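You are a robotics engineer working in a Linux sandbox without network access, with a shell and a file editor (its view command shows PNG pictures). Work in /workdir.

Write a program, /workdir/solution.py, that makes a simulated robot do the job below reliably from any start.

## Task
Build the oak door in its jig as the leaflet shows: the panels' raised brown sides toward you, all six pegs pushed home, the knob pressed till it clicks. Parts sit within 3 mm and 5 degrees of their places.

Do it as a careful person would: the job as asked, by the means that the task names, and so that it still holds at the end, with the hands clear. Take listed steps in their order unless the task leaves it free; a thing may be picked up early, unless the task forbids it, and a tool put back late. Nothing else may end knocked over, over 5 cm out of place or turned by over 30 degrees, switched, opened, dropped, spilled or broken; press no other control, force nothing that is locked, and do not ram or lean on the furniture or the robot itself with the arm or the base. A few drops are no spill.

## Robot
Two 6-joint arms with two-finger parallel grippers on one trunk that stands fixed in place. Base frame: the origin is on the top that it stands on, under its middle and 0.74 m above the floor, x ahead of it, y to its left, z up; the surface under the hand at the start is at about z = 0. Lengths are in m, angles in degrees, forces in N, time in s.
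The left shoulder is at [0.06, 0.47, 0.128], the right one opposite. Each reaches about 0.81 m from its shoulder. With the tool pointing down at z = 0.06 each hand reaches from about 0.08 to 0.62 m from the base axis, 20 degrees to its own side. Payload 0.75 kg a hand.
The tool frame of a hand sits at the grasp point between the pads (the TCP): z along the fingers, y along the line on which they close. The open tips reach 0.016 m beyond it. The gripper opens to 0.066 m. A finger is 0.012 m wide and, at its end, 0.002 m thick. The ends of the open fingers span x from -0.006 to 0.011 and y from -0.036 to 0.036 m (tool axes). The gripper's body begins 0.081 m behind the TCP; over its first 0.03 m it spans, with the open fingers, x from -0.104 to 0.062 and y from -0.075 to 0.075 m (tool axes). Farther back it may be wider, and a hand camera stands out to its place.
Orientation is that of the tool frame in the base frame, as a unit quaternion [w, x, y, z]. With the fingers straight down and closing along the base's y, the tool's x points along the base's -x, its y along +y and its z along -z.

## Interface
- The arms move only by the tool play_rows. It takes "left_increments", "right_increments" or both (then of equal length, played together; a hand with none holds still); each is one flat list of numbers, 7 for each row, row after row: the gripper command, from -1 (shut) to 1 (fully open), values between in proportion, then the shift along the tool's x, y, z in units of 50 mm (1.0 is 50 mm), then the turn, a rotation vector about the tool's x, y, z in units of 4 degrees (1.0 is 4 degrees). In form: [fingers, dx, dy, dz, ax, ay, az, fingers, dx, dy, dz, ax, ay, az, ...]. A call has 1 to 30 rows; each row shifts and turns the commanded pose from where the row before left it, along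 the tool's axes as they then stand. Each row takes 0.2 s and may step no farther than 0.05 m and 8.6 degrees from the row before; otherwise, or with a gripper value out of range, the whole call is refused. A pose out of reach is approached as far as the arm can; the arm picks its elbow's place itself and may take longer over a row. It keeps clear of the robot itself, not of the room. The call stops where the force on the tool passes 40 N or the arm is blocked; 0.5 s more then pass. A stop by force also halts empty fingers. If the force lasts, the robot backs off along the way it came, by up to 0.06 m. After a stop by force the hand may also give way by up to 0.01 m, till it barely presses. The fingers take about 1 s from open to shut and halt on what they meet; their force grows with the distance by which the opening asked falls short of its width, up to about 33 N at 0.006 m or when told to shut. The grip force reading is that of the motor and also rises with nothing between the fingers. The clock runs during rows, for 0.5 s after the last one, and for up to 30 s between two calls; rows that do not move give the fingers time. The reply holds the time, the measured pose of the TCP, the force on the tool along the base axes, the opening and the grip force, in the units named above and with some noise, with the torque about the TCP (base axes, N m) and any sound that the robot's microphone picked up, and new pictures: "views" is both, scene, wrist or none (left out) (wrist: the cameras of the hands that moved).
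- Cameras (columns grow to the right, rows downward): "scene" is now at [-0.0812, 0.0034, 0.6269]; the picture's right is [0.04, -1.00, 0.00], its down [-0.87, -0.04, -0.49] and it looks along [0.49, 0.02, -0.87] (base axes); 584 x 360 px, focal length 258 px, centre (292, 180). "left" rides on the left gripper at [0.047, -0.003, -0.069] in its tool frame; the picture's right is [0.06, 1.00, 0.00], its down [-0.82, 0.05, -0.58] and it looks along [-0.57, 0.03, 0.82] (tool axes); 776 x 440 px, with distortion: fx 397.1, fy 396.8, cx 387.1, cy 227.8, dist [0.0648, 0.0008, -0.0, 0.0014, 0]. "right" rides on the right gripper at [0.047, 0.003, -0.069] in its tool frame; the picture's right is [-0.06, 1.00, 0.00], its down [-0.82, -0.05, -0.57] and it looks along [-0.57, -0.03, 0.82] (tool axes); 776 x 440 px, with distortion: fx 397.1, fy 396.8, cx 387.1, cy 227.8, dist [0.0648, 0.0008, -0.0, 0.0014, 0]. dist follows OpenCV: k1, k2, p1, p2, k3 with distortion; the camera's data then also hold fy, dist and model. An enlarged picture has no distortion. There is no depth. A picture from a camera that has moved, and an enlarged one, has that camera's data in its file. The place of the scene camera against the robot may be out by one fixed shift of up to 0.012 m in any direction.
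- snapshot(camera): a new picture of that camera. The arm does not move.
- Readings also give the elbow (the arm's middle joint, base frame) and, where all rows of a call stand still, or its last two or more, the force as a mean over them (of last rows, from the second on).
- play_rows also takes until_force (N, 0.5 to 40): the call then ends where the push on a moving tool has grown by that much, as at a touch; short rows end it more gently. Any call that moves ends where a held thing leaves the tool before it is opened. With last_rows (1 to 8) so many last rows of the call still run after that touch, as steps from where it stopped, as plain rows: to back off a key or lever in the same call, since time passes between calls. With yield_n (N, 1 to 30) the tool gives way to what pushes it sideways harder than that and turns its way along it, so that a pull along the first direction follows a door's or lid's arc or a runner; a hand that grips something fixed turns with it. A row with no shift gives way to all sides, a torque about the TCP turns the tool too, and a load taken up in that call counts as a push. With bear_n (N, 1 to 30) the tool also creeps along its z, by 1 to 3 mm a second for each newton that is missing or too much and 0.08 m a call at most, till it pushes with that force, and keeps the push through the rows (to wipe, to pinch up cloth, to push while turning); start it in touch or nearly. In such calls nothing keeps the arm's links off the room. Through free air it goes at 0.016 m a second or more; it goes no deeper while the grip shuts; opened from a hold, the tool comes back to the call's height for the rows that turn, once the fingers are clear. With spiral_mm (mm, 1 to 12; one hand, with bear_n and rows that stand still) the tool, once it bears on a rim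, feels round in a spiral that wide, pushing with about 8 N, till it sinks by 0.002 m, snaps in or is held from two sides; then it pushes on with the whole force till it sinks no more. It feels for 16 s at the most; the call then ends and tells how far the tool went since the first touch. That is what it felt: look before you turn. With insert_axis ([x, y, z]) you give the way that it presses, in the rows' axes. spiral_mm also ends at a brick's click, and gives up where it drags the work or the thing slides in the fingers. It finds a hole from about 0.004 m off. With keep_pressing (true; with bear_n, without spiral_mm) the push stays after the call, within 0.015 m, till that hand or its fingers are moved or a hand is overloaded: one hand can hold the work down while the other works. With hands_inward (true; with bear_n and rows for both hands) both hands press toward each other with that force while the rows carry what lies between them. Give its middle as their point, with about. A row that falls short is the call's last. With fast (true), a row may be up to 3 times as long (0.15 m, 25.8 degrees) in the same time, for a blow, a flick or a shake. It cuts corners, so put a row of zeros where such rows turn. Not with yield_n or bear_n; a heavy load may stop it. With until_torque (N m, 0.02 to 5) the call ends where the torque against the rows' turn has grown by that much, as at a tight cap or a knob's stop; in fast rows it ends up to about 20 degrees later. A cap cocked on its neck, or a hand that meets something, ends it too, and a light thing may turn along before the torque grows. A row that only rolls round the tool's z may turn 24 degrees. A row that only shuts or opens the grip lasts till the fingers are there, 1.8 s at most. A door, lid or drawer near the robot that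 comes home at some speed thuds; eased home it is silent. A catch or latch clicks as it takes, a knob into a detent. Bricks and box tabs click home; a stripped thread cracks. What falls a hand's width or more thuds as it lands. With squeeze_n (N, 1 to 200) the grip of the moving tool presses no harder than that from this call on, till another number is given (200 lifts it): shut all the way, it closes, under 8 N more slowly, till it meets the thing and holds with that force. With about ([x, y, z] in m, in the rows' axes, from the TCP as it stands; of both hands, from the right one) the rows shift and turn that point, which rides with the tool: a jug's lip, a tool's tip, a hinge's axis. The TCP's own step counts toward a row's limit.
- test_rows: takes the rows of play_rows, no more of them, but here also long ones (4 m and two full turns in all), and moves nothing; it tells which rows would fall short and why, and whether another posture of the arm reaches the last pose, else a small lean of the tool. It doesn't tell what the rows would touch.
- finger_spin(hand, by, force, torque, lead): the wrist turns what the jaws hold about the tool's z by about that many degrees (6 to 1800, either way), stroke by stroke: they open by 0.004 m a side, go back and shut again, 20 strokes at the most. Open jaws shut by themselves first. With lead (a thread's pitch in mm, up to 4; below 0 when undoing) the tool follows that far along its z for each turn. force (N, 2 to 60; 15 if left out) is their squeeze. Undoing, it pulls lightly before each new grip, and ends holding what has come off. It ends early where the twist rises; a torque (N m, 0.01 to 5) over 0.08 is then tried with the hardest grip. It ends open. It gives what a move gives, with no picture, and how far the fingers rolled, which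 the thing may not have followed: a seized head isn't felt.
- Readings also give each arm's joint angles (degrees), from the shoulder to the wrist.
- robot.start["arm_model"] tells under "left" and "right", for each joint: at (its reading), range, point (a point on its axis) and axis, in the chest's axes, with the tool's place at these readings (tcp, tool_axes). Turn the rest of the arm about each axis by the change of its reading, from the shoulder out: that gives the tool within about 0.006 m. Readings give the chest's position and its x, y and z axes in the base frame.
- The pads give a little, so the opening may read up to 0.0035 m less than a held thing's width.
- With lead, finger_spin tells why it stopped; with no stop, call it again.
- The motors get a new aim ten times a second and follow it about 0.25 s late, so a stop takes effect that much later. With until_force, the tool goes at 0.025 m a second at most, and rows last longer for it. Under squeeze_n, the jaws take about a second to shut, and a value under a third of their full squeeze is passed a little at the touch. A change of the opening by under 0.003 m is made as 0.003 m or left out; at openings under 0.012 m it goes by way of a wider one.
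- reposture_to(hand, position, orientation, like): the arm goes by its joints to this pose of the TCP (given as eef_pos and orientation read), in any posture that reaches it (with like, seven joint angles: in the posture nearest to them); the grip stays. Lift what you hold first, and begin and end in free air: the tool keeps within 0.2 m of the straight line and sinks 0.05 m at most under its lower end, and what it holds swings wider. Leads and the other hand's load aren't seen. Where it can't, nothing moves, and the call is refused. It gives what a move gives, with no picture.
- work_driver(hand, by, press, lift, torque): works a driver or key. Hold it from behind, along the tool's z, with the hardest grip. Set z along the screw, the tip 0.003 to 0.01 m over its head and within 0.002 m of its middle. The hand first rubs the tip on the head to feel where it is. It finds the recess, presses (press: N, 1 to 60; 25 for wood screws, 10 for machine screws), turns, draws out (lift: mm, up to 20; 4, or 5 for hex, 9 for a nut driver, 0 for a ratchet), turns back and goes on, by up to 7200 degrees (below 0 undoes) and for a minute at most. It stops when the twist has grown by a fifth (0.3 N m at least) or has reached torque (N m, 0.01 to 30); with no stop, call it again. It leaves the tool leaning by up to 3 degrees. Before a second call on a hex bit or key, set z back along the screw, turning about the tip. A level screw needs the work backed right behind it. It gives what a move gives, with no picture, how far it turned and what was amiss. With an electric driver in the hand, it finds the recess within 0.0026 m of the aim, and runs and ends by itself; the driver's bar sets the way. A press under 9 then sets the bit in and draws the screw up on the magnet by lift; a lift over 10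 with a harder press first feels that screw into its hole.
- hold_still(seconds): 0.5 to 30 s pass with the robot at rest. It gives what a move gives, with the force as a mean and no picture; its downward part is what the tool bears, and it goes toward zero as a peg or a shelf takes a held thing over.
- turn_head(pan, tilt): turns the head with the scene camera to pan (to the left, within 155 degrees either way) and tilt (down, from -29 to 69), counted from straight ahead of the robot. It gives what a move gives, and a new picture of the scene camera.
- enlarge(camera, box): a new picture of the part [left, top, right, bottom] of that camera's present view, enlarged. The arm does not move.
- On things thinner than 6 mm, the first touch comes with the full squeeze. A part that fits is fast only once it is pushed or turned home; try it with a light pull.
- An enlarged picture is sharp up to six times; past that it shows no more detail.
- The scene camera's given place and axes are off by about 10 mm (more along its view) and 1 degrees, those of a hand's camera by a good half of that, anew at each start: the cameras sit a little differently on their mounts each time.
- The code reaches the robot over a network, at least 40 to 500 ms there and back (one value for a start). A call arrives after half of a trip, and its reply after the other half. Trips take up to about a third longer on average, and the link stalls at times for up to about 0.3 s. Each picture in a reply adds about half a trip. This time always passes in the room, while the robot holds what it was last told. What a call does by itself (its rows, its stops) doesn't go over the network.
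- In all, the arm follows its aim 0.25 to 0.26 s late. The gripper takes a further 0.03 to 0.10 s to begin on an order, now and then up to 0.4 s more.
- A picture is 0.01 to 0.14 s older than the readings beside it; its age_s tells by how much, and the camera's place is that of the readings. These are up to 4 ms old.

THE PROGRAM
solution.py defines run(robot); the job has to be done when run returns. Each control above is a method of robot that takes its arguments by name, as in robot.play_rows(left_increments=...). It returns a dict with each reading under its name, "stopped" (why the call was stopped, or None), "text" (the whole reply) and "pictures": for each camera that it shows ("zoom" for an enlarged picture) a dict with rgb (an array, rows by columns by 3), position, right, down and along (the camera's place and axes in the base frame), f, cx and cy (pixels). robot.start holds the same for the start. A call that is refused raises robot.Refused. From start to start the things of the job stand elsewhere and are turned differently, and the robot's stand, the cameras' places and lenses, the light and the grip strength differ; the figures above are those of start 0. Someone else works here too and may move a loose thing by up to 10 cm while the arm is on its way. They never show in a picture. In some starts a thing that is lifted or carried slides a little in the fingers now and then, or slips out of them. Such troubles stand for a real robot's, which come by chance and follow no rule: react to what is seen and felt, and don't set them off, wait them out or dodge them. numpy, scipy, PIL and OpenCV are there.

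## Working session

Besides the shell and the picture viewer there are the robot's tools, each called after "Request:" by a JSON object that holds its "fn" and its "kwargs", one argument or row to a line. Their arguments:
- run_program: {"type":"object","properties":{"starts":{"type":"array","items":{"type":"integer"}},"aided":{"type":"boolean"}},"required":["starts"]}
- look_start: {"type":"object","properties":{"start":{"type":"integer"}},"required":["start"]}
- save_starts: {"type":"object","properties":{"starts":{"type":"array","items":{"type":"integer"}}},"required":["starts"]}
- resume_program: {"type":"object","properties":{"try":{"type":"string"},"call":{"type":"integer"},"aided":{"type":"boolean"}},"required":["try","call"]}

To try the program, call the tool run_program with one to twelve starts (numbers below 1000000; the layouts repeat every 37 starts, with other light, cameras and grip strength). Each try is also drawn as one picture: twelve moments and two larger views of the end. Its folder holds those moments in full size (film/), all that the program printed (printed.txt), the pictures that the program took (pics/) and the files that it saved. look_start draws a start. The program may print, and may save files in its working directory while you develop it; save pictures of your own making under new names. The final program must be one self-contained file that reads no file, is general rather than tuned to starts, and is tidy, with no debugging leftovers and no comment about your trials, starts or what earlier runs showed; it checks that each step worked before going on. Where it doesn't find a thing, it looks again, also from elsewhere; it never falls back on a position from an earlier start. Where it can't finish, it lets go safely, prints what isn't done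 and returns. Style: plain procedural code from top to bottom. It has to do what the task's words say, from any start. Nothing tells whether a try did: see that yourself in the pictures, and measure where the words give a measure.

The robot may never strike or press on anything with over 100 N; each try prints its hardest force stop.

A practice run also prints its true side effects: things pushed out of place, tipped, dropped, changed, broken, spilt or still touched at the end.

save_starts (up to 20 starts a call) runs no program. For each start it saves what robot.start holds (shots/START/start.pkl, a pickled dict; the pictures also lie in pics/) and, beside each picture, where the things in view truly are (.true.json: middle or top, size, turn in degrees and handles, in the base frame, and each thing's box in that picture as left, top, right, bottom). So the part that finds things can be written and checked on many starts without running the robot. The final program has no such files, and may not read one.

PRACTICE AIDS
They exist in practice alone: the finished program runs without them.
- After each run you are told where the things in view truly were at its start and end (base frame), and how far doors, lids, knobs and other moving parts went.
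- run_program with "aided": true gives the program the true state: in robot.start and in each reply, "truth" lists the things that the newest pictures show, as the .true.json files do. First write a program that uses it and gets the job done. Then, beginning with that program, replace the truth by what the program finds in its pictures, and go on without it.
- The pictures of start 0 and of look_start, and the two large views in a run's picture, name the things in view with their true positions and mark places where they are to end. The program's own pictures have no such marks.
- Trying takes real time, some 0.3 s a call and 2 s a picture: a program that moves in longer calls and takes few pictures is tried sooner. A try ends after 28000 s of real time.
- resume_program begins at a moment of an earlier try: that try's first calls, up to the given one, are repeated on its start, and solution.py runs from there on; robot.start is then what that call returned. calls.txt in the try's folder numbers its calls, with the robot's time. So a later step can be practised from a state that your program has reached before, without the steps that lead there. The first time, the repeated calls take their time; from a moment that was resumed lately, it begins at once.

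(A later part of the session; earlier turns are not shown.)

```bash
cd /workdir && cat src/f_body.py src/g_plan.py src/h_move.py
```

```text
# ---------------------------------------------------------------- the robot's own shape, and clearance

OPEN = 0.066
FINGER_TIP, FINGER_ROOT = ((-1.6, 8.4), (-0.1, 1.5), 16.5), ((-22.8, 20), (5.8, 27.9), -42)


def finger_shapes(side):
    """The outer and the inner part of the finger on that side (-1, 1) of the tool's y."""
    (tip_x, tip_y, tip_z), (root_x, root_y, root_z) = FINGER_TIP, FINGER_ROOT
    root = corners_of(root_x, np.multiply(root_y, side), [root_z])
    return (shape([solid(corners_of(tip_x, np.multiply(tip_y, side), [tip_z]) + root, BLACK)]),
            shape([solid(root + corners_of((-29, 25), (7 * side, 31 * side), [-60]), BLACK)]))


FINGERS = {side: finger_shapes(side) for side in (-1, 1)}
PALM = shape([box((-29, 25), (-64, 64), (-81, -72), BLACK), box((-31, 33), (-74, 74), (-116, -81), BLACK),
              box((-31, 33), (-24, 24), (-205, -116), BLACK), box((-104, -31), (-24, 24), (-140, -90), BLACK),
              box((36, 62), (-12, 12), (-92, -74), BLACK)])
LIMB = shape([box((-34, 34), (-34, 34), (-25, 325), BLACK)])
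PEDESTAL = shape([turned_solid([(0, 104), (14, 104)], BLACK, 8), turned_solid([(14, 74), (85, 74), (165, 45)], BLACK, 8)])
POST = shape([box((-42, 42), (-42, 42), (0, 14), BLACK), box((-16, 16), (-16, 16), (14, 480), BLACK)])


def finger_balls():
    """Balls (x, y, z, radius in mm) that cover the finger on the side of +y."""
    (tip_x, tip_y, tip_z), (root_x, root_y, root_z) = FINGER_TIP, FINGER_ROOT
    balls = []
    for z in (15, 11, 7, 2, -4, -11, -19, -28, -38):
        t = (tip_z - z) / (tip_z - root_z)
        xs, ys = (np.array(a) + t * (np.array(b) - a) for a, b in ((tip_x, root_x), (tip_y, root_y)))
        r = (ys[1] - ys[0]) / 2
        balls += [(x, ys.mean(), z, r) for x in np.linspace(xs[0] + 0.7 * r, xs[1] - 0.7 * r, 4)]
    return np.array(balls + [(x, 18, z, 13) for x in (-18, -2, 14) for z in (-52, -70)]) * MM


FINGER_BALLS = finger_balls()
PALM_BALLS = np.array([(x, y, -99, 21) for x in (-16, 18) for y in np.linspace(-60, 60, 6)]
                      + [(0, 0, z, 38) for z in (-130, -165, -200)]
                      + [(-45, 0, -118, 22), (-78, -8, -114, 28), (-78, 8, -114, 28), (50, 0, -72, 14), (38, 0, -82, 12)]) * MM


def boxes_of(things):
    """Every solid of the things as a box: turns, middles and half sizes."""
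    turns, middles, halves = [np.eye(3)], [np.array([0, 0, -1.0])], [np.array([9, 9, 1.0])]
    for t in things:
        T = place(t)
        for s in t.shape.solids:
            turns.append(T[:3, :3])
            middles.append(apply(T, s.middle))
            halves.append(np.ptp(s.corners, axis=0) / 2)
    return Record(turns=np.array(turns), middles=np.array(middles), halves=np.array(halves))


def box_gaps(boxes, points, within=0.15):
    """Each point's distance from the nearest box (the table is one); distances above within are not exact."""
    low, high = points.min(0) - within, points.max(0) + within
    extent = np.einsum("bij,bj->bi", np.abs(boxes.turns), boxes.halves)
    near = np.all((boxes.middles + extent > low) & (boxes.middles - extent < high), axis=1)
    if not near.any():
        return np.full(len(points), within)
    outside = np.abs((points[None] - boxes.middles[near, None]) @ boxes.turns[near]) - boxes.halves[near, None]
    deepest = np.maximum(np.maximum(outside[..., 0], outside[..., 1]), outside[..., 2])
    outside = np.maximum(outside, 0)
    return (np.sqrt(np.einsum("bpi,bpi->bp", outside, outside)) + np.minimum(deepest, 0)).min(0)


def hand_balls(opening):
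    finger = FINGER_BALLS + (0, opening / 2, 0, 0)
    return np.vstack([finger, finger * (1, -1, 1, 1), PALM_BALLS])


def limb_balls(points):
    """Balls along the forearm and the outer part of the upper arm, from the points of chain()."""
    shoulder, elbow, wrist = points[1], points[2], points[3]
    along = np.array([0.0, 0.14, 0.28, 0.42, 0.56, 0.7, 0.85])[:, None]
    return np.vstack([np.column_stack([elbow + along * (wrist - elbow), [0.055, 0.05, 0.048, 0.046, 0.044, 0.04, 0.038]]),
                      np.column_stack([shoulder + along[4:] * (elbow - shoulder), [0.045] * 3])])


def surface_points(its_shape, spacing=0.008):
    """Points along a shape's edges."""
    points = its_shape.points[(its_shape.spacing >= spacing * 0.7) & ~its_shape.is_hole]
    points = np.vstack([points] + [s.corners for s in its_shape.solids])
    return points[np.unique(np.round(points / (0.7 * spacing)), axis=0, return_index=True)[1]]



# ---------------------------------------------------------------- finding a way
# A space is what one arm has to keep clear of, with the fingers' opening and the points of what they carry.

JOINT_REACH = np.array([0.7, 0.7, 0.5, 0.3, 0.3, 0.15])


def space_of(build, things, opening=OPEN, load=None):
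    return Record(build=build, boxes=boxes_of(things), balls=hand_balls(opening),
                  load=np.zeros((0, 3)) if load is None else load)


def clearance(space, q, within=0.12):
    T, points, _ = chain(space.build, q)
    ends = np.vstack([np.column_stack([apply(T, space.balls[:, :3]), space.balls[:, 3]]),
                      np.column_stack([apply(T, space.load), np.zeros(len(space.load))])])
    limb = limb_balls(points)
    own = np.minimum(segment_gaps(ends[:, :3], points[1], points[2]) - 0.045,
                     segment_gaps(ends[:, :3], points[2], points[3] + 0.4 * (points[2] - points[3])) - 0.02)
    return min((box_gaps(space.boxes, ends[:, :3], within) - ends[:, 3]).min(), 6 * (own - ends[:, 3]).min(),
               (box_gaps(space.boxes, limb[:, :3], within) - limb[:, 3]).min())


def segment_gaps(points, a, b):
    t = np.clip((points - a) @ (b - a) / ((b - a) @ (b - a)), 0, 1)
    return norm_rows(points - a - t[:, None] * (b - a))


def travel(a, b):
    return norm((b - a) * JOINT_REACH)


def way_clear(space, q, margin):
    """Joint sets that lead from a tight place toward the clear, by small shifts of the tool."""
    way, room = [q], clearance(space, q)
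    while room < margin and len(way) < 14:
        T = forward(space.build, way[-1])
        steps = [posture(space.build, shifted(T, 0.008 * unit(d)))
                 for d in [EZ, -T[:3, 2]] + [EZ * up + rot_z(a * DEG) @ EX for up in (0.3, 1.5) for a in range(0, 360, 45)]]
        rooms = [-1 if q is None or travel(q, way[-1]) > 0.04 else clearance(space, q) - 0.0007 * (k > 0) for k, q in enumerate(steps)]
        if max(rooms) < room - 0.0003:
            break
        way.append(steps[int(np.argmax(rooms))])
        room = max(room, max(rooms))
    return way


def clear_way(space, start, goal, margin):
    """A way that first leaves a tight start, and comes to a tight goal from the clear; or None."""
    way = joint_way(space, start, goal, margin, 0)
    if way is None:
        first, last = way_clear(space, start, margin), way_clear(space, goal, margin)
        way = joint_way(space, first[-1], last[-1], margin, 500)
        return way and first[:-1] + way + last[-2::-1]
    return way


def joint_way(space, start, goal, margin, effort):
    """Joint sets between which straight joint moves keep the margin (less near a tight start or goal), or None."""
    ends = [(q, clearance(space, q) - 0.003) for q in (start, goal)]

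    def spare(q):
        return clearance(space, q) - min([margin] + [room + 0.12 * travel(q, end) for end, room in ends])

    def free_until(a, b):
        done, length = 0.0, max(travel(a, b), 1e-9)
        last = a
        while True:
            q = a + (b - a) * min(done / length, 1.0)
            room = spare(q)
            if room < 0:
                return last
            if done >= length:
                return b
            last, done = q, done + min(max(0.008, room), 0.06)

    if free_until(start, goal) is goal:
        return [start, goal]
    random = np.random.default_rng(1)
    low = np.maximum(JOINT_LOW + 0.1, np.minimum(start, goal) - 0.9)
    high = np.minimum(JOINT_HIGH - 0.1, np.maximum(start, goal) + 0.9)
    trees = [[(start, None)], [(goal, None)]]

    def grow(tree, target):
        parent = min(tree, key=lambda twig: travel(twig[0], target))
        end = free_until(parent[0], target)
        if end is target or travel(end, parent[0]) > 0.01:
            tree.append((end, parent))
            return tree[-1]
        return None

    def root_path(twig):
        return [] if twig is None else root_path(twig[1]) + [twig[0]]

    for attempt in range(effort):
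        side = attempt % 2
        target = random.uniform(low, high)
        if attempt % 8 < 4:
            target = trees[side][random.integers(len(trees[side]))][0] + random.normal(size=6) * 0.2 + (0, -0.25, -0.1, 0, 0, 0)
            target = np.clip(target, JOINT_LOW + 0.1, JOINT_HIGH - 0.1)
        first = grow(trees[side], target)
        second = first and grow(trees[1 - side], first[0])
        if second and second[0] is first[0]:
            way = root_path(first) + root_path(second)[-2::-1]
            way = way[::-1] if side else way
            for _ in range(40):
                i, j = sorted(random.choice(len(way) - 1, 2))
                a, b = (way[k] + (way[k + 1] - way[k]) * random.uniform() * random.integers(2) for k in (i, j))
                b = way[j + 1] if random.integers(2) else b
                if i < j and free_until(a, b) is b:
                    way = way[:i + 1] + [a, b] + way[j + 1:]
                    way = way[:1] + [q for before, q in zip(way, way[1:]) if travel(before, q) > 1e-6]
            return way
    return None


# ---------------------------------------------------------------- moving the arms
# A joint sags under weight and only starts once its command leads by its friction, so commands are given that lead.

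SAG = np.array([0, 0.175, 0.08, 0.5, 0.3, 0]) * DEG
FRICTION = np.array([0.14, 0.8, 0.32, 0.15, 0.22, 0.19]) * DEG
PARK = {"left": np.array([10, -28, 105, 0, 95, 0]) * DEG, "right": np.array([-10, -28, 105, 0, 95, 0]) * DEG}


class Setback(Exception):
    """A step did not go as planned."""


def new_arm(hand, start):
    wrist = node(np.eye(4))
    tool = node(pose((0, 0, HAND_LENGTH)), wrist)
    q = read_joints(start, hand)
    given = inv(forward(IDEAL[hand], q)) @ camera_pose(start["pictures"][hand])
    fingers = {side: [thing(hand + " finger", s, np.eye(4), tool) for s in FINGERS[side]] for side in (-1, 1)}
    limbs = [thing(hand + " limb", LIMB, np.eye(4)) for _ in range(2)]
    return Record(hand=hand, build=build_of(hand), wrist=wrist, tool=tool, given_mount=given, camera=node(given, tool),
                  fingers=fingers, limbs=limbs, parts=fingers[-1] + fingers[1] + limbs + [thing(hand + " palm", PALM, np.eye(4), tool)],
                  q=q, aim=read_pose(start, hand), lead={1: FRICTION.copy(), -1: -FRICTION}, grip=1.0, opening=OPEN,
                  force=np.zeros(3), load=None, sightings=[], mount_sightings=[], known=False,
                  errors=np.zeros(18), doubt=None,
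                  pedestal=thing("pedestal", PEDESTAL, pose(SHOULDER[hand] * (1, 1, 0), rot_y(-90 * DEG))))


def new_cell(robot):
    arms = {hand: new_arm(hand, robot.start) for hand in HANDS}
    cell = Record(robot=robot, arms=arms, fixtures=[], parts=[], ghosts=[], leaflet=None, random=np.random.default_rng(5),
                  frame=[thing("post", POST, np.eye(4))] + [arm.pedestal for arm in arms.values()])
    take_readings(cell, robot.start)
    return cell


def pose_arm(arm):
    """Set the arm's nodes to its readings."""
    T, points, axes = chain(arm.build, arm.q)
    arm.wrist.local = T @ inv(arm.tool.local)
    for side, parts in arm.fingers.items():
        for part in parts:
            part.local = pose((0, side * arm.opening / 2, 0))
    for limb, a, b in zip(arm.limbs, points[1:3], points[2:4]):
        limb.local = frame(a, axes[1], b - a)


def take_readings(cell, reply):
    for hand, arm in cell.arms.items():
        arm.q, arm.opening = read_joints(reply, hand), reply[hand + "_opening"]
        arm.force = np.array(reply[hand + "_ft_force"])
        pose_arm(arm)


def scene_of(cell):
    return cell.fixtures + cell.parts + cell.frame + ([cell.leaflet] if cell.leaflet else [])


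def robot_of(cell):
    return [part for arm in cell.arms.values() for part in arm.parts]


def other_arm(cell, arm):
    return cell.arms[OTHER[arm.hand]]


def sag(arm, q):
    return -SAG * weight_torques(arm.build, q, arm.load.mass if arm.load else 0.0)


def resting_command(arm, q):
    return q + sag(arm, q) + (arm.lead[1] + arm.lead[-1]) / 2


def command_afresh(cell, arm):
    """Tell the arm to stay where it is, so that its commanded pose is known again."""
    q = resting_command(arm, arm.q)
    T = forward(IDEAL[arm.hand], q)
    x, y, z, w = Rotation.from_matrix(T[:3, :3]).as_quat().tolist()
    try:
        take_readings(cell, cell.robot.reposture_to(hand=arm.hand, position=T[:3, 3].tolist(), orientation=[w, x, y, z],
                                                    like=np.insert(q * MIRROR[arm.hand] / DEG, 2, 0).tolist()))
        arm.aim = T
    except cell.robot.Refused:
        arm.aim = forward(IDEAL[arm.hand], arm.q)


def play(cell, arm, commands):
    """Play joint commands as rows. Raises a Setback where the robot stops them."""
    aims = [arm.aim]
    for q in commands:
        T, before = forward(IDEAL[arm.hand], q), aims[-1]
        step = gap(before, T)
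        count = 1 + int(max(norm(step[:3]) / 0.048, norm(step[3:]) / (8.4 * DEG)))
        aims += [nudged(before, step * (k + 1) / count) for k in range(count)]
    for first in range(0, len(aims) - 1, 30):
        batch = aims[first:first + 31]
        rows = []
        for a, b in zip(batch, batch[1:]):
            step = inv(a) @ b
            rows += [arm.grip] + (step[:3, 3] / 0.05).tolist() + (rotvec(step) / (4 * DEG)).tolist()
        reply = cell.robot.play_rows(**{arm.hand + "_increments": rows}, views="none")
        arm.aim, cell.heard = batch[-1], reply["text"]
        take_readings(cell, reply)
        if reply["stopped"]:
            command_afresh(cell, arm)
            raise Setback("the %s arm was stopped: %s" % (arm.hand, reply["stopped"]))


def paced(way, pace):
    """The way cut into rows of at most pace, eased in and out."""
    lengths = [max(travel(a, b), 0.3 * (norm((b - a)[3:]) + 0.7 * norm((b - a)[:3]))) for a, b in zip(way, way[1:])]
    marks = np.r_[0, np.cumsum(lengths)]
    count = int(marks[-1] / pace + 2)
    speeds = np.minimum(1, np.minimum(np.arange(count) + 1, count - np.arange(count)) / 2.5)
    at = np.cumsum(speeds) / speeds.sum() * marks[-1]
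    return np.column_stack([np.interp(at, marks, joint) for joint in np.array(way).T])


def follow(cell, arm, way, pace=0.04, free=True):
    """Go along the joint sets from where the arm is. In free air the outcome teaches the joints' leads."""
    begin = arm.q
    rows = paced([begin] + list(way), pace)
    reached, heading, commands = begin.copy(), np.zeros(6), []
    for q in rows:
        moves = np.abs(q - reached) > 0.025 * DEG
        heading = np.where(moves, np.sign(q - reached), heading)
        reached = np.where(moves, q, reached)
        lead = np.where(heading > 0, arm.lead[1], np.where(heading < 0, arm.lead[-1], (arm.lead[1] + arm.lead[-1]) / 2))
        commands.append(q + sag(arm, q) + lead)
    play(cell, arm, commands + [commands[-1], resting_command(arm, rows[-1])])
    if free:
        short = rows[-1] - arm.q
        stuck = np.abs(arm.q - begin) < 0.02 * DEG
        lesson = np.clip(np.where(stuck, short + 0.25 * FRICTION * heading, 0.6 * short), -0.6 * DEG, 0.6 * DEG)
        for side in (-1, 1):
            arm.lead[side] += lesson * np.where(heading == side, 1, np.where(heading == 0, 0, 0.3))
        middle = (arm.lead[1] + arm.lead[-1]) / 2
        half = np.clip((arm.lead[1] - arm.lead[-1]) / 2, 0.3 * FRICTION, 2.2 * FRICTION)
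        arm.lead = {1: middle + half, -1: middle - half}


def line_to(arm, goal, begin=None):
    """The joint sets along the straight way of the tool to the goal, or None."""
    begin = place(arm.tool) if begin is None else begin
    step = gap(begin, goal)
    count = 1 + int(max(norm(step[:3]) / 0.008, norm(step[3:]) / (3 * DEG)))
    way = [posture(arm.build, nudged(begin, step * k / count), -2 * DEG) for k in range(count + 1)]
    if any(q is None for q in way) or np.abs(np.diff(way, axis=0)).max() > 14 * DEG:
        return None
    return way[1:]


def slide(cell, arm, goal, pace=0.012, free=True):
    way = line_to(arm, goal)
    if way is None:
        raise Setback("the %s arm can't move straight there" % arm.hand)
    follow(cell, arm, way, pace, free)


def home_in(cell, arm, goal, point=None, near=0.4 * MM, tries=5):
    """Bring the tool to the goal in small steps, till the point (given at the goal) is that near its place."""
    point = goal[:3, 3] if point is None else point
    for _ in range(tries):
        T = place(arm.tool)
        now = apply(T @ inv(goal), point)
        miss = np.r_[point - now, gap(T, goal)[3:]]
        if norm(miss[:3]) < near and norm(miss[3:]) < 0.3 * DEG + 4 * near:
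            return True
        weights = np.array([1, 1, 1, 0.04, 0.04, 0.04])
        rates = joint_rates(arm.build, arm.q, now) * weights[:, None]
        best = None
        for resting in ((), (1,), (1, 2), (0, 1), (0, 1, 2)):
            used = rates * [j not in resting for j in range(6)]
            step = np.linalg.solve(used.T @ used + 1e-5 * np.eye(6), used.T @ (miss * weights))
            cost = norm(used @ step - miss * weights) ** 2 + sum((0.25 * MM, 0.4 * MM, 0.25 * MM)[j] ** 2 for j in range(3) if j not in resting)
            if best is None or cost < best[0]:
                best = cost, step
        follow(cell, arm, [arm.q + best[1]], 0.012)
    return norm(apply(place(arm.tool) @ inv(goal), point) - point) < near


def set_fingers(cell, arm, opening):
    arm.grip = float(np.clip(2 * opening / OPEN - 1, -1, 1))
    for _ in range(3):
        before = arm.opening
        take_readings(cell, cell.robot.play_rows(**{arm.hand + "_increments": [arm.grip, 0, 0, 0, 0, 0, 0] * 2}, views="none"))
        if abs(arm.opening - before) < 0.3 * MM or abs(arm.opening - opening) < 1 * MM:
            return


def space_for(cell, arm, without=(), opening=None):
    things = [t for t in scene_of(cell) + other_arm(cell, arm).parts if t is not arm.load and all(t is not u for u in without)]
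    load = apply(inv(place(arm.tool)) @ place(arm.load), arm.load.skin) if arm.load else None
    return space_of(arm.build, things, arm.opening if opening is None else opening, load)


def travel_to(cell, arm, goal):
    """Go to the joint set by a way that keeps clear of all that is known."""
    space = space_for(cell, arm)
    for margin in (0.03, 0.018) if arm.known else (0.06, 0.04):
        way = clear_way(space, arm.q, goal, margin)
        if way:
            return follow(cell, arm, way[1:], 0.03 if arm.load else 0.042)
    log("no way", arm.q / DEG, goal / DEG, clearance(space, arm.q) / MM, clearance(space, goal) / MM)
    raise Setback("the %s arm found no clear way" % arm.hand)


def park(cell, arm):
    if travel(arm.q, PARK[arm.hand]) > 0.03:
        travel_to(cell, arm, PARK[arm.hand])
```

```bash
cd /workdir && cat src/i_see.py src/j_survey.py
```

```text
# ---------------------------------------------------------------- pictures, and what they tell of the arms
# An arm's errors are 18 numbers: of its base's pose, of its joints' zeros and of its camera's pose on the hand.

ERROR_SPREAD = np.r_[slack((11, 11, 3), (0.6, 0.6, 1.2)), np.array([1, 0.7, 0.4, 3, 2.5, 3.5]) * DEG, slack((5, 5, 11), 0.5)]


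def wrist_view(cell, arm, towards=None, zoom=1.0):
    """An undistorted picture from the hand, enlarged round a point if one is given."""
    size = np.array(cell.robot.start["pictures"][arm.hand]["rgb"].shape[1::-1])
    picture = enlarged(cell, arm.hand, place(arm.camera), size, towards, zoom)
    q = posture(IDEAL[arm.hand], camera_pose(picture) @ inv(arm.given_mount), -1.0)
    if q is not None and travel(q, arm.q) < 0.01:
        arm.q = q
        pose_arm(arm)
    return view_of(picture, arm.camera, robot_of(cell) + cell.frame)


def head_view(cell, towards=None, zoom=1.0):
    size = np.array(cell.robot.start["pictures"]["scene"]["rgb"].shape[1::-1])
    return view_of(enlarged(cell, "scene", place(cell.head), size, towards, zoom), cell.head, robot_of(cell) + cell.frame)


def enlarged(cell, camera, T, size, towards, zoom):
    half, middle = size / zoom / 2, size / 2
    if towards is not None:
        p = apply(inv(T), towards)
        middle = np.clip(middle + cell.robot.start["pictures"][camera]["f"] * p[:2] / max(p[2], 0.01), half, size - half)
    corners = np.rint(np.r_[middle - half, middle + half]).astype(int).tolist()
    return cell.robot.enlarge(camera=camera, box=corners)["pictures"]["zoom"]


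def frozen(view):
    """The view as it will stay when the robot moves on."""
    return Record(**{**vars(view), "camera": node(place(view.camera)),
                     "blockers": [thing(t.name, t.shape, place(t)) for t in view.blockers]})


def set_errors(arm, errors):
    arm.errors = errors
    arm.build = Record(base=nudged(IDEAL[arm.hand].base, errors[:6]), offset=errors[6:12])
    arm.camera.local = arm.given_mount @ pose(errors[12:15], rot(errors[15:]))
    arm.pedestal.local[:2, 3] = arm.build.base[:2, 3]
    pose_arm(arm)


def camera_rates(arm, q):
    """The camera's pose at these readings, and how it shifts and turns with each of the arm's errors."""
    C = forward(arm.build, q) @ arm.camera.local
    rates = np.zeros((6, 18))
    rates[:, :6] = lever_map(C[:3, 3] - arm.build.base[:3, 3])
    rates[:, 6:12] = joint_rates(arm.build, q, C[:3, 3])
    rates[:3, 12:15] = rates[3:, 15:] = C[:3, :3]
    return C, rates


def lever_map(lever):
    """Takes a shift and turn at one point to those at a point that lies this far from it."""
    M = np.eye(6)
    M[:3, 3:] = np.cross(np.eye(3), lever).T
    return M


def own_to_outer(T):
    return np.kron(np.eye(2), T[:3, :3])


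def learn_errors(arm):
    """Least squares over all sightings; the newest counts most, so the model is best where the arm now is."""
    for _ in range(4):
        information = np.diag(1 / ERROR_SPREAD ** 2)
        pull = -information @ arm.errors
        terms = []
        for mount, covariance in arm.mount_sightings:
            step = inv(arm.camera.local) @ mount
            terms.append((np.eye(18)[12:], np.r_[step[:3, 3], rotvec(step)], covariance + np.diag(slack(0.3, 0.12) ** 2)))
        for s in arm.sightings:
            C, rates = camera_rates(arm, s.q)
            newest = s is arm.sightings[-1] and arm.known
            terms.append((rates, gap(C, s.camera), s.covariance + np.diag(slack(0.35, 0.09) ** 2) * (0.15 if newest else 1)))
        for rates, miss, covariance in terms:
            weight = np.linalg.inv(covariance)
            if arm.known:
                weight = weight / (1 + miss @ weight @ miss / 40)
            information = information + rates.T @ weight @ rates
            pull = pull + rates.T @ weight @ miss
        arm.doubt = np.linalg.inv(information)
        set_errors(arm, arm.errors + arm.doubt @ pull)


def anchors_of(cell):
    return cell.fixtures + [part for part in cell.parts if part.steady]


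def sight_fingers(cell, arm, view):
    """Find the camera's pose on the hand from where the fingers show."""
    fingers = [arm.fingers[side][0] for side in (-1, 1)]
    hand_only = Record(**{**vars(view), "blockers": []})
    before, best = arm.camera.local, None
    for depth in (0,) if arm.mount_sightings else (0, 0.012, -0.008, 0.022):
        arm.camera.local = before @ pose((0, 0, depth))
        fit([hand_only], fingers, fingers, [(arm.camera, slack((4, 4, 6), 0.5))], (16, 6) if arm.mount_sightings else (60, 20), 3)
        result = fit([hand_only], fingers, fingers, [(arm.camera, slack((4, 4, 6), 0.4))], (6, 4), 3)
        if best is None or result.overall > best[0].overall:
            best = result, arm.camera.local
    arm.camera.local = before
    if best[0].overall > 0.45:
        arm.mount_sightings.append((best[1], best[0].covariance))
        learn_errors(arm)
    return best[0]


def sight_fixtures(cell, arm, view):
    """Find the hand from the fixtures that the view shows, and learn the arm's errors from that."""
    anchors, things, W = anchors_of(cell), scene_of(cell), arm.wrist.local
    if arm.doubt is None:
        learn_errors(arm)
    C, rates = camera_rates(arm, arm.q)
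    to_wrist = own_to_outer(W).T @ lever_map(W[:3, 3] - C[:3, 3])
    covariance = to_wrist @ rates @ arm.doubt @ rates.T @ to_wrist.T
    spread = 1.3 * np.sqrt(np.diag(covariance)) + slack(1.0, 0.3)
    reach = int(np.clip(view.f * (norm(spread[3:5]) * 1.6 + norm(spread[:2]) * 4), 8, 70))
    random, best = np.random.default_rng(2), None
    for attempt in range(6 if reach > 30 else 1):
        start = random.multivariate_normal(np.zeros(6), covariance) * (attempt > 0)
        arm.wrist.local = W @ pose(start[:3], rot(start[3:]))
        if reach > 12:
            fit([view], anchors, things, [(arm.wrist, spread)], (reach, 20) if reach > 30 else (reach,), 9)
        result = fit([view], anchors, things, [(arm.wrist, spread + slack(1.0, 0.2))], (8, 4), 6)
        if best is None or result.overall > best[0].overall:
            best = result, arm.wrist.local
        if result.overall > 0.68:
            break
    result, found = best
    arm.wrist.local = W
    if result.overall < 0.55 or result.total < 120:
        return None
    C = found @ arm.tool.local @ arm.camera.local
    to_camera = lever_map(C[:3, 3] - found[:3, 3]) @ own_to_outer(found)
    arm.sightings = arm.sightings[:12] + arm.sightings[12:][-24:]
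    arm.sightings.append(Record(q=arm.q, camera=C, covariance=to_camera @ result.covariance @ to_camera.T))
    learn_errors(arm)
    return result


def look(cell, arm):
    view = wrist_view(cell, arm)
    sight_fixtures(cell, arm, view)
    return view


def head_look(cell, towards, zoom):
    """An enlarged head picture, set right on the fixtures and seated parts that it shows."""
    view = head_view(cell, towards, zoom)
    view.camera = node(place(cell.head))
    if fit([view], anchors_of(cell), scene_of(cell), [(view.camera, slack(0.5, 0.06))], (5, 4), 7).overall < 0.4:
        view.camera = node(place(cell.head))
    return view


def look_postures(arm, space, targets, ranges, steepest, count, room, seed=0):
    """Random joint sets at which the camera looks at one of the targets from the clear."""
    random, found = np.random.default_rng(seed), []
    for _ in range(count * 60):
        target = targets[random.integers(len(targets))]
        along = unit(random.normal(size=3) * 0.6 - EZ)
        if along[2] > -math.cos(steepest):
            continue
        C = frame(target - along * random.uniform(*ranges), random.normal(size=3), along) @ pose(rotation=rot(EX * -8 * DEG))
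        q = posture(arm.build, C @ inv(arm.camera.local), 7 * DEG)
        if q is not None and clearance(space, q) > room:
            found.append(q)
            if len(found) == count:
                break
    return found


def calibrate(cell, arm):
    """Look at the fixtures from those postures that tell most about the arm's errors. Gives the views."""
    targets = [apply(place(f), s.middle) for f in cell.fixtures if f.name != "stile rack" for s in f.shape.solids]
    space = space_for(cell, arm)
    choices = [q for q in look_postures(arm, space, targets, (0.22, 0.3), 48 * DEG, 160, 0.07) if forward(arm.build, q)[2, 3] > 0.16]
    noise, views = np.diag(1 / slack(1, 0.25) ** 2), []
    learn_errors(arm)

    def worth(q):
        rates = camera_rates(arm, q)[1]
        return np.linalg.slogdet(np.eye(6) + noise @ rates @ arm.doubt @ rates.T)[1] - 1.5 * travel(arm.q, q)

    for _ in range(min(12, len(choices))):
        travel_to(cell, arm, choices.pop(int(np.argmax([worth(q) for q in choices]))))
        view = wrist_view(cell, arm)
        if len(arm.mount_sightings) < 3:
            sight_fingers(cell, arm, view)
        sight_fixtures(cell, arm, view)
        views.append((arm.q, view, frozen(view)))
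        if len(arm.sightings) >= 6 and arm.mount_sightings:
            arm.known = True
            learn_errors(arm)
            for q, _, still in views:
                still.camera.local = forward(arm.build, q) @ arm.camera.local
            return [still for _, _, still in views]
    raise Setback("the %s hand's camera can't make out the fixtures" % arm.hand)


# ---------------------------------------------------------------- finding the kit and the leaflet

def draw_back(cell, arm):
    """From the start, draw the hand up and in before it swings aside."""
    follow(cell, arm, [np.r_[arm.q[0], PARK[arm.hand][1:]], PARK[arm.hand]])
    command_afresh(cell, arm)


def values_at(view, picture, points):
    pixels, depth = project(view, points)
    at = np.clip(np.rint(pixels), 0, view.size - 1).astype(int)
    return picture[at[..., 1], at[..., 0]] * in_picture(view, pixels, depth, 0)


def best_spot(view, picture, inside, outside, xs, ys, turns):
    """The pose on the table at which the inside points lie on high values of the picture and the others on low ones."""
    shifts = np.array(corners_of(xs, ys, [0]))
    weights = np.r_[np.full(len(inside), 1 / len(inside)), np.full(len(outside), -1 / len(outside))]
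    scores = np.array([values_at(view, picture, np.vstack([inside, outside]) @ rot_z(turn).T + shifts[:, None]) @ weights
                       for turn in turns])
    turn, shift = np.unravel_index(scores.argmax(), scores.shape)
    return pose(shifts[shift], rot_z(turns[turn])), scores.max()


def table_views(cell):
    """Enlarged head pictures that together cover the table."""
    whole = Record(camera=cell.head, f=cell.robot.start["pictures"]["scene"]["f"], centre=np.zeros(2))
    size = np.array(cell.robot.start["pictures"]["scene"]["rgb"].shape[1::-1])
    rays = rays_through(whole, np.array(corners_of((-0.29, 0, 0.29), (-0.13, 0.19))) * size)
    return [head_view(cell, place(cell.head)[:3, 3] + ray, 2.9) for ray in rays]


def find_kit(cell, overview):
    cell.kit = node(pose((0.3, 0, 0)))
    cell.fixtures = [thing(name, s, pose(at), cell.kit) for name, (s, at) in FIXTURES.items()]
    cell.jig = cell.fixtures[0]
    eye = place(cell.head)[:3, 3]
    rays = unit(apply(cell.kit.local, corners_of(np.arange(-0.13, 0.14, 0.012), np.arange(-0.48, 0.48, 0.012), [0])) - eye)
    reach, _, _, owner = cast(eye, rays, cell.fixtures)
    points = apply(inv(cell.kit.local), eye + rays * reach[:, None])
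    logs = np.log(overview.image + 14)
    yellow = np.clip((logs[..., 0] + logs[..., 1]) / 2 - logs[..., 2] + 0.5 * (logs[..., 0] - logs[..., 1]), 0, None)
    yellow = np.clip(yellow - np.median(yellow), 0, 0.3)
    cell.kit.local, _ = best_spot(overview, yellow, points[owner >= 0][::2], points[owner < 0][::2],
                                  np.arange(0.15, 0.5, 0.008), np.arange(-0.3, 0.3, 0.008), np.arange(-9, 10, 3) * DEG)
    views = table_views(cell)
    free = [(cell.kit, slack((8, 8, 0), (0, 0, 1.5)))]
    fit(views, cell.fixtures, cell.fixtures, free, (30,), 8)
    result = fit(views, cell.fixtures, cell.fixtures, free + [(cell.head, slack((6, 6, 14), 0.7))], (24, 10, 4), 6)
    return result.overall > 0.4, views


def find_leaflet(cell, overview, views):
    bright = np.clip((overview.image.min(2) - np.median(overview.image.min(2))) / 60, 0, 1)
    up, along = np.meshgrid(np.linspace(0.02, 0.6, 8), np.linspace(-0.2, 0.2, 21))
    inside = np.column_stack([-0.0965 + 0.095 * up.ravel(), along.ravel(), 0.265 * up.ravel()])
    outside = np.vstack([inside[up.ravel() < 0.2] * (1, 1, 0) - (0.03, 0, 0),
                         inside[along.ravel() > 0.16] + (0, 0.04, 0), inside[along.ravel() < -0.16] - (0, 0.04, 0)])
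    T, _ = best_spot(overview, bright, inside, outside, np.arange(0.5, 0.8, 0.008), np.arange(-0.5, 0.5, 0.008),
                     np.arange(-12, 13, 3) * DEG)
    cell.leaflet = thing("leaflet", LEAFLET, T)
    return fit([overview] + views, [cell.leaflet], scene_of(cell), [(cell.leaflet, slack((8, 8, 0), (0, 0, 2)))], (20, 5))


def new_part(cell, kind, name, its_shape, mass, T):
    part = thing(name, its_shape, T)
    part.kind, part.mass, part.skin, part.steady, part.done = kind, mass, surface_points(its_shape), False, False
    part.grooves, part.lost = (), False
    cell.parts.append(part)
    return part


def fill_racks(cell):
    """Suppose each racked part in its rack; all are looked for before they are taken."""
    def at(x, y, z):
        return cell.kit.local @ pose((x, y, z))
    cell.lower = new_part(cell, "stile", "plain stile", PLAIN_STILE, 0.18, at(0.1, 0.19, 0.0305))
    cell.upper = new_part(cell, "stile", "knob stile", KNOB_STILE, 0.18, at(0.16, 0.19, 0.0305))
    cell.panels = [new_part(cell, "panel", "panel %d" % (i + 1), PANEL, 0.12, at(x, -0.33, 0.0795)) for i, x in enumerate((0.01, 0.085))]
    cell.pegs = [new_part(cell, "peg", "peg %d" % (i + 1), PEG, 0.004, at(x, y, 0.0297)) for i, (x, y) in enumerate(PEG_HOMES)]
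    cell.knob = new_part(cell, "knob", "knob", KNOB, 0.01, at(0.015, 0.4025, 0.0297))
    cell.rails = []


def look_round(cell, points, before, count, facing=None):
    """Hand pictures of a place from the sides that show most of its points and differ most from those seen before.

    With facing, they are close-ups of a face that is turned that way."""
    middle, views = points.mean(0), []
    ranges, room, lowest = ((0.24, 0.32), 0.05, 0.15) if facing is None else ((0.15, 0.3), 0.025, 0.07)
    for arm in sorted(cell.arms.values(), key=lambda arm: norm(arm.build.base[:3, 3] - middle)):
        if arm.load is not None or len(views) == count:
            continue
        if other_arm(cell, arm).load is None:
            park(cell, other_arm(cell, arm))
        arm.grip, choices = 1.0, []
        for q in look_postures(arm, space_for(cell, arm, opening=OPEN), [middle], ranges, 62 * DEG, 90, room, len(before)):
            T = forward(arm.build, q)
            eye = (T @ arm.camera.local)[:3, 3]
            shown = np.mean(cast(eye, unit(points - eye), scene_of(cell))[0] > norm_rows(points - eye) - 0.005)
            shown *= 1 if facing is None else 2 * unit(eye - middle) @ facing
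            if T[2, 3] > lowest and shown > (0.1 if facing is None else 0.35):
                choices.append((q, unit(eye - middle), shown))
        while choices and len(views) < count:
            seen = np.array([unit(place(v.camera)[:3, 3] - middle) for v in before + views])
            worth = [3 * shown + min(1.0, norm_rows(seen - side).min()) * 2 - 0.6 * travel(arm.q, q) for q, side, shown in choices]
            try:
                travel_to(cell, arm, choices.pop(int(np.argmax(worth)))[0])
            except Setback:
                continue
            view = look(cell, arm)
            views.append(frozen(view if facing is None else wrist_view(cell, arm, middle, 2.0)))
    return views
```

```bash
cd /workdir && cat src/k_seek.py
```

```text
# ---------------------------------------------------------------- seeking a part that lies anywhere
# Tints are given against the table's: least and most brightness, and the two colour differences.

HALF_TURNS = [pose(rotation=rot(axis * math.pi)) for axis in (EX, EY, EZ)]
TINTS = [(TABLE, -0.7, 0.3, 0, 0), (OAK, -0.35, 0.45, 0.27, -0.06), (OAK, 0.35, 0.9, 0.12, -0.13), (PINE, -0.3, 0.6, 0.26, 0.1),
         (PINE, 0.45, 0.8, 0.1, 0.08), (BOARD, -0.2, 0.4, 0.33, 0.16), (BURL, -0.25, 0.3, 0.43, 0.12),
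         (WALNUT, -1.0, -0.25, 0.38, 0.1), (BRASS, -0.5, 0.5, 0.42, 0.33), (BLACK, -3, -0.6, 0.14, -0.09)]
WORK_LOW, WORK_HIGH = np.array([-0.06, -0.74, 0.0]), np.array([0.72, 0.74, 0.2])
LOOKS_LIKE = {"rail": (OAK,), "stile": (OAK,), "panel": (OAK, BURL, WALNUT, BOARD), "peg": (WALNUT, BURL), "knob": (BRASS,)}


def traces_in(view, things, kind):
    """Where the view shows the kind's colours, where the known things don't account for them, and the things' range."""
    width, height = view.size
    pixels = np.array(np.meshgrid(np.arange(1, width, 3), np.arange(1, height, 3))).transpose(1, 2, 0)
    eye = place(view.camera)[:3, 3]
    rays = rays_through(view, pixels.reshape(-1, 2))
    reach, material, _, _ = cast(eye, rays, things + view.blockers)
    ground = eye + rays * reach[:, None]
    material = np.where(np.any((ground < WORK_LOW - 0.01) | (ground > WORK_HIGH + 0.2 * EZ), axis=1), PAPER, material)
    reach, material = (cv2.resize(a.reshape(pixels.shape[:2]).astype(np.float32), None, fx=3, fy=3,
                                  interpolation=cv2.INTER_NEAREST) for a in (reach, material))
    reach, material = (np.pad(a, ((0, 3), (0, 3)), "edge")[:height, :width] for a in (reach, material))
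    logs = np.log(cv2.GaussianBlur(view.image, (0, 0), 1.0) + 6)
    tint = np.stack([logs.mean(2), logs[..., 0] - logs[..., 1], logs[..., 1] - logs[..., 2]], -1)
    green = (material == TABLE) & (tint[..., 1] < -0.02)
    tint -= np.median(tint[green], 0) if green.sum() > 500 else (4.87, -0.1, 0.16)
    misses = [(0.5 * (tint[..., 0] - np.clip(tint[..., 0], low, high))) ** 2 + (tint[..., 1] - u) ** 2 + (1.4 * (tint[..., 2] - v)) ** 2
              for _, low, high, u, v in TINTS]
    shown = np.isin(np.array([t[0] for t in TINTS])[np.argmin(misses, 0)], LOOKS_LIKE[kind]).astype(np.uint8)
    shown = cv2.morphologyEx(shown, cv2.MORPH_OPEN, np.ones((3, 3), np.uint8))
    alike = np.isin(material, LOOKS_LIKE[kind] + (BLACK, PAPER) + (() if kind in ("rail", "stile") else (BOARD, BURL, BRASS)))
    fresh = shown & (1 - cv2.dilate(alike.astype(np.uint8), np.ones((9, 9), np.uint8)))
    closed = cv2.morphologyEx(shown, cv2.MORPH_CLOSE, np.ones((7, 7), np.uint8))
    return Record(view=view, fresh=fresh, reach=cv2.erode(reach, np.ones((5, 5), np.uint8)),
                  outside=cv2.distanceTransform(1 - closed, cv2.DIST_L2, 3))


def trace_values(traces, points):
    """For each point: how far the views put it outside the colours, how many show it fresh and how many show it at all."""
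    against, fresh, shown = np.zeros((3, len(points)), np.float32)
    open_ones = np.arange(len(points))
    for t in traces:
        p = points[open_ones]
        pixels, depth = project(t.view, p)
        inside = np.flatnonzero(in_picture(t.view, pixels, depth))
        x, y = np.rint(pixels[inside]).astype(int).T
        seen = norm_rows(p[inside] - place(t.view.camera)[:3, 3]) < t.reach[y, x] + 0.006
        k, x, y = open_ones[inside[seen]], x[seen], y[seen]
        against[k] += np.minimum(t.outside[y, x] * depth[inside[seen]] / t.view.f / 0.015, 1) * 0.6
        fresh[k] += t.fresh[y, x]
        shown[k] += 1
        open_ones = open_ones[against[open_ones] < 1]
    return np.minimum(against, 1), fresh * (against < 1), shown


def grid_points(low, high, step):
    axes = [np.arange(a + step / 2, b, step) for a, b in zip(low, high)]
    return np.stack(np.meshgrid(*axes, indexing="ij"), -1).reshape(-1, 3), np.array([len(a) for a in axes])


def lying_turns(part, random, count):
    """Random turns, half of them with one of the part's axes upright."""
    turns = Rotation.random(count, random_state=random).as_matrix()
    level = np.array([R for R in Rotation.create_group("O").as_matrix() if part.kind != "stile" or abs(R[2, 1]) < 0.5])
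    spins = Rotation.from_rotvec(random.uniform(0, 2 * math.pi, (count // 2, 1)) * EZ).as_matrix()
    turns[:count // 2] = spins @ level[random.integers(len(level), size=count // 2)]
    return turns


def likely_poses(part, traces, things, low, high, count):
    """The distinct poses within the box at which the part best keeps inside the colours."""
    extent = part.shape.high - part.shape.low
    size = norm(extent)
    step = 0.004 if size > 0.1 else 0.002
    low, high = np.maximum(low - size / 2, WORK_LOW), np.minimum(high + size / 2, WORK_HIGH + 0.1 * EZ * (size > 0.3))
    grid, sides = grid_points(low, high, step)
    against, fresh, _ = trace_values(traces, grid)
    cost = against + 0.3 * np.exp(-fresh / 1.5)
    near = np.flatnonzero(against < 1)
    for chunk in np.array_split(near, 1 + len(near) // 4000):
        cost[chunk] += np.clip(-box_gaps(boxes_of(things), grid[chunk], 0.004) / 0.006, 0, 1) if len(chunk) else 0
    seeds = grid[(cost < 0.3) & (fresh >= min(2, fresh.max()))]
    if len(seeds) < 10:
        return []
    cost = np.pad(cost.reshape(sides), 1, constant_values=1.3)
    random = np.random.default_rng(3)
    points = surface_points(part.shape, size / 12)
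    points = points[random.permutation(len(points))[:70]]
    points = points - np.sign(points) * 0.7 * MM

    def costs(turns, middles):
        at = ((points @ turns.transpose(0, 2, 1) + middles[:, None] - low) / step + 1).astype(int).clip(0, sides + 1)
        return cost[at[..., 0], at[..., 1], at[..., 2]].mean(1)

    turns, middles = lying_turns(part, random, 12000), seeds[random.integers(len(seeds), size=12000)]
    middles[:3000, 2] = -(points @ turns[:3000].transpose(0, 2, 1))[..., 2].min(1) + MM
    best = costs(turns, middles)
    for kept, rounds, shake in ((2000, 8, 0.05), (700, 20, 0.025), (300, 40, 0.012)):
        order = np.argsort(best)[:kept]
        turns, middles, best = turns[order], middles[order], best[order]
        for _ in range(rounds):
            spin = random.normal(size=(kept, 3)) * shake * np.where(extent == extent.max(), 8, 2)
            scale = random.uniform(0.2, 1.2, (kept, 1))
            tried = turns @ Rotation.from_rotvec(spin * scale).as_matrix(), middles + random.normal(size=(kept, 3)) * shake * size * scale
            now = costs(*tried)
            better = now < best
            turns[better], middles[better], best[better] = tried[0][better], tried[1][better], now[better]
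    found = []
    for k in np.argsort(best):
        T = pose(middles[k], turns[k])
        if best[k] < 0.45 and len(found) < count and all(apart(part, T, U) > size / 18 for U, _ in found):
            found.append((T, best[k]))
    return found


def apart(part, A, B):
    """How far the corners of the part's box at one pose are from the nearest ones at the other."""
    corners = np.array(corners_of(*zip(part.shape.low, part.shape.high)))
    if part.kind in ("peg", "knob"):
        return norm_rows(apply(A, corners * EX) - apply(B, corners * EX)).max()
    return norm_rows(apply(A, corners)[:, None] - apply(B, corners)).min(1).max()


def best_views(part, things, views, count):
    seen = [len(edge_samples(v, [part], things, 14).owner) for v in views]
    return [views[k] for k in np.argsort(seen)[::-1][:count] if seen[k] > 2]


def seek(cell, part, views, traces, low, high):
    """Put the part where the views best show it within the box. Gives that fit, or None."""
    others = [t for t in scene_of(cell) if t is not part]
    spread = np.where(part.shape.high - part.shape.low == (part.shape.high - part.shape.low).max(), 10, 3)
    if part.kind in ("peg", "knob"):
        spread = np.array([0, 8, 8])

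    def tried_at(T):
        put(part, T)
        chosen = best_views(part, others + [part], views, 4)
        fit(chosen, [part], others + [part], [(part, slack(3, spread))], (14, 8), 9 if part.mass > 0.03 else 4)
        result = fit(chosen, [part], others + [part], [(part, slack(2, spread / 2))], (4,), 6 if part.mass > 0.03 else 3)
        against, fresh, _ = trace_values(traces, apply(place(part), part.skin * 0.9))
        result.pose, result.views = place(part), len(chosen)
        result.merit = (result.overall * min(1, result.total / (150 if part.mass > 0.03 else 50)) - against.mean()
                        - max(0, 0.6 - (fresh > 0).mean()))
        return result

    before = place(part)
    results = [tried_at(T) for T, _ in likely_poses(part, traces, others, low, high, 7)]
    best = max(results, key=lambda r: r.merit, default=None)
    if best and part.kind in ("stile", "panel"):
        best = max([best] + [tried_at(best.pose @ S) for S in HALF_TURNS], key=lambda r: r.merit)
    put(part, best.pose if best else before)
    return best


def peaks(heap, least, count):
    """The places of the highest heaps in a map of the table, as indices."""
    found = []
    for _ in range(count):
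        soft = cv2.GaussianBlur(heap, (0, 0), 2.5)
        i, j = np.unravel_index(soft.argmax(), soft.shape)
        if soft[i, j] > least:
            found.append((i, j))
        heap[max(0, i - 9):i + 10, max(0, j - 9):j + 10] = 0
    return found


def trace_spots(cell, part, traces):
    """Places near the table where fresh colour gathers, and places that no view shows; the largest first."""
    step = 0.008 if part.mass > 0.03 else 0.005
    grid, sides = grid_points(WORK_LOW, WORK_HIGH * (1, 1, 0.3), step)
    against, fresh, shown = (a.reshape(sides) for a in trace_values(traces, grid))
    floor = grid.reshape(*sides, 3)[:, :, 1]
    boxes = boxes_of([t for t in scene_of(cell) if t is not part])
    vacant = np.array([box_gaps(boxes, row, 0.01) > 0.004 for row in floor])
    within = np.min([norm_rows(floor - arm.build.base[:3, 3]) for arm in cell.arms.values()], 0) < 0.62
    heap = ((against < 0.15) * np.minimum(fresh, 3)).max(2) * within
    hidden = (shown[:, :, 1] == 0) & vacant & within
    return ([floor[at] for at in peaks(heap.astype(np.float32), 0.12 if part.mass > 0.03 else 0.05, 6)],
            [floor[at] for at in peaks(hidden.astype(np.float32), 0.1, 30)])


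def find_loose(cell, part, views, near=None):
    """Find the part anywhere, in these views and as many more as it takes; near is where it was last."""
    looked = []
    for _ in range(14):
        traces = [traces_in(v, [t for t in scene_of(cell) if t is not part], part.kind) for v in views]
        spots, hidden = trace_spots(cell, part, traces)
        if near is not None:
            spots.sort(key=lambda spot: norm((spot - near)[:2]) > 0.2)
            hidden.sort(key=lambda spot: norm((spot - near)[:2]))
        doubtful = []
        for spot in spots:
            result = seek(cell, part, views, traces, spot - 0.04, spot + (0.04, 0.04, 0.1))
            log("seek", part.name, spot / MM, result and (result.pose[:3, 3] / MM).round(), result and (round(result.merit, 2), result.total, result.views))
            if result and result.merit > 0.62 and result.views >= 2:
                return True
            doubtful.append((result.merit if result else -1, len(doubtful), spot))
        put(part, pose((0, 0, -1)))
        doubtful = [d for d in sorted(doubtful, reverse=True) if sum(norm(d[2] - p) < 0.05 for p in looked) < 1 + (d[0] > 0.3)]
        hidden = [spot for spot in hidden if all(norm(spot - p) > 0.05 for p in looked)]
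        places = [d[2] for d in doubtful if d[0] > 0.1] + hidden[:1] + [d[2] for d in doubtful]
        if not places:
            break
        looked.append(places[0])
        views += look_round(cell, places[0] + np.array(corners_of((-0.04, 0, 0.04), (-0.04, 0, 0.04), [0.002])), views, 2)
    return False


def groove_signs(cell, rail, views):
    """For each narrow side of the rail: how many samples of a groove's edges should show, and how many do."""
    trial = thing(rail.name, RAILS[-1, 1], place(rail))
    things = [t for t in scene_of(cell) if t is not rail] + [trial]
    counts = np.zeros((2, 2))
    for view in views:
        samples = edge_samples(view, [trial], things, 4)
        if not len(samples.owner):
            continue
        own = trial.shape.points[samples.index]
        mirrored = project(view, apply(place(trial), own * (-1, 1, 1)))[0]
        wide = np.abs(((mirrored - samples.pixels) * samples.across).sum(1)) > 4.5
        lips = (np.abs(np.abs(own[:, 0]) - 3.8 * MM) < 1e-5) & (np.abs(own[:, 1]) > 22 * MM) & (np.abs(own[:, 2]) < 58 * MM) & wide
        samples.faint[:] = True
        score, offset = edge_profiles(samples, 4)
        support = (score * (np.abs(offset) < 1.6)).max(1) > 0.15
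        for i, side in enumerate((-1, 1)):
            k = lips & (own[:, 1] * side > 0)
            counts[i] += k.sum(), support[k].sum()
    return counts


def read_grooves(cell, rails, views):
    """Give each rail its grooves, looking at the narrow sides that the views leave in doubt."""
    tried = []
    for _ in range(9):
        odds = []
        for rail in rails:
            count, shown = groove_signs(cell, rail, views).T
            odds.append(np.minimum(count, 60) / 60 * np.clip((shown / np.maximum(count, 1) - 0.55) / 0.25, -1, 1))
        doubles = 1 - sum(len(rail.grooves) == 2 for rail in cell.rails if all(rail is not r for r in rails))
        cases = sorted(((sum(o[i] * (1 if side in grooves else -1) for o, grooves in zip(odds, case) for i, side in enumerate((-1, 1))), case)
                        for case in itertools.product(((-1,), (1,), (-1, 1)), repeat=len(rails))
                        if sum(len(grooves) == 2 for grooves in case) == doubles), reverse=True)
        for rail, grooves in zip(rails, cases[0][1]):
            rail.grooves, rail.shape = grooves, RAILS[grooves]
        log("grooves", np.array(odds).ravel(), cases[0])
        if len(cases) == 1 or cases[0][0] - cases[1][0] > 1.2:
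            return True
        doubts = [(tried.count((k, side)) + abs(o[i]), k, side) for k, o in enumerate(odds) for i, side in enumerate((-1, 1))
                  if any((side in cases[0][1][k]) != (side in case[k]) for merit, case in cases if merit > cases[0][0] - 1.2)
                  and place(rails[k])[2, 1] * side > -0.5 and tried.count((k, side)) < 2]
        if not doubts:
            break
        _, k, side = min(doubts)
        tried.append((k, side))
        T = place(rails[k])
        for view in look_round(cell, apply(T, corners_of((-0.004, 0.004), [0.024 * side], np.linspace(-0.05, 0.05, 5))), views, 1, T[:3, 1] * side):
            fit([view], [rails[k]], scene_of(cell), [(view.camera, slack(1, 0.2))], (14, 4))
            views.append(view)
    return False
```

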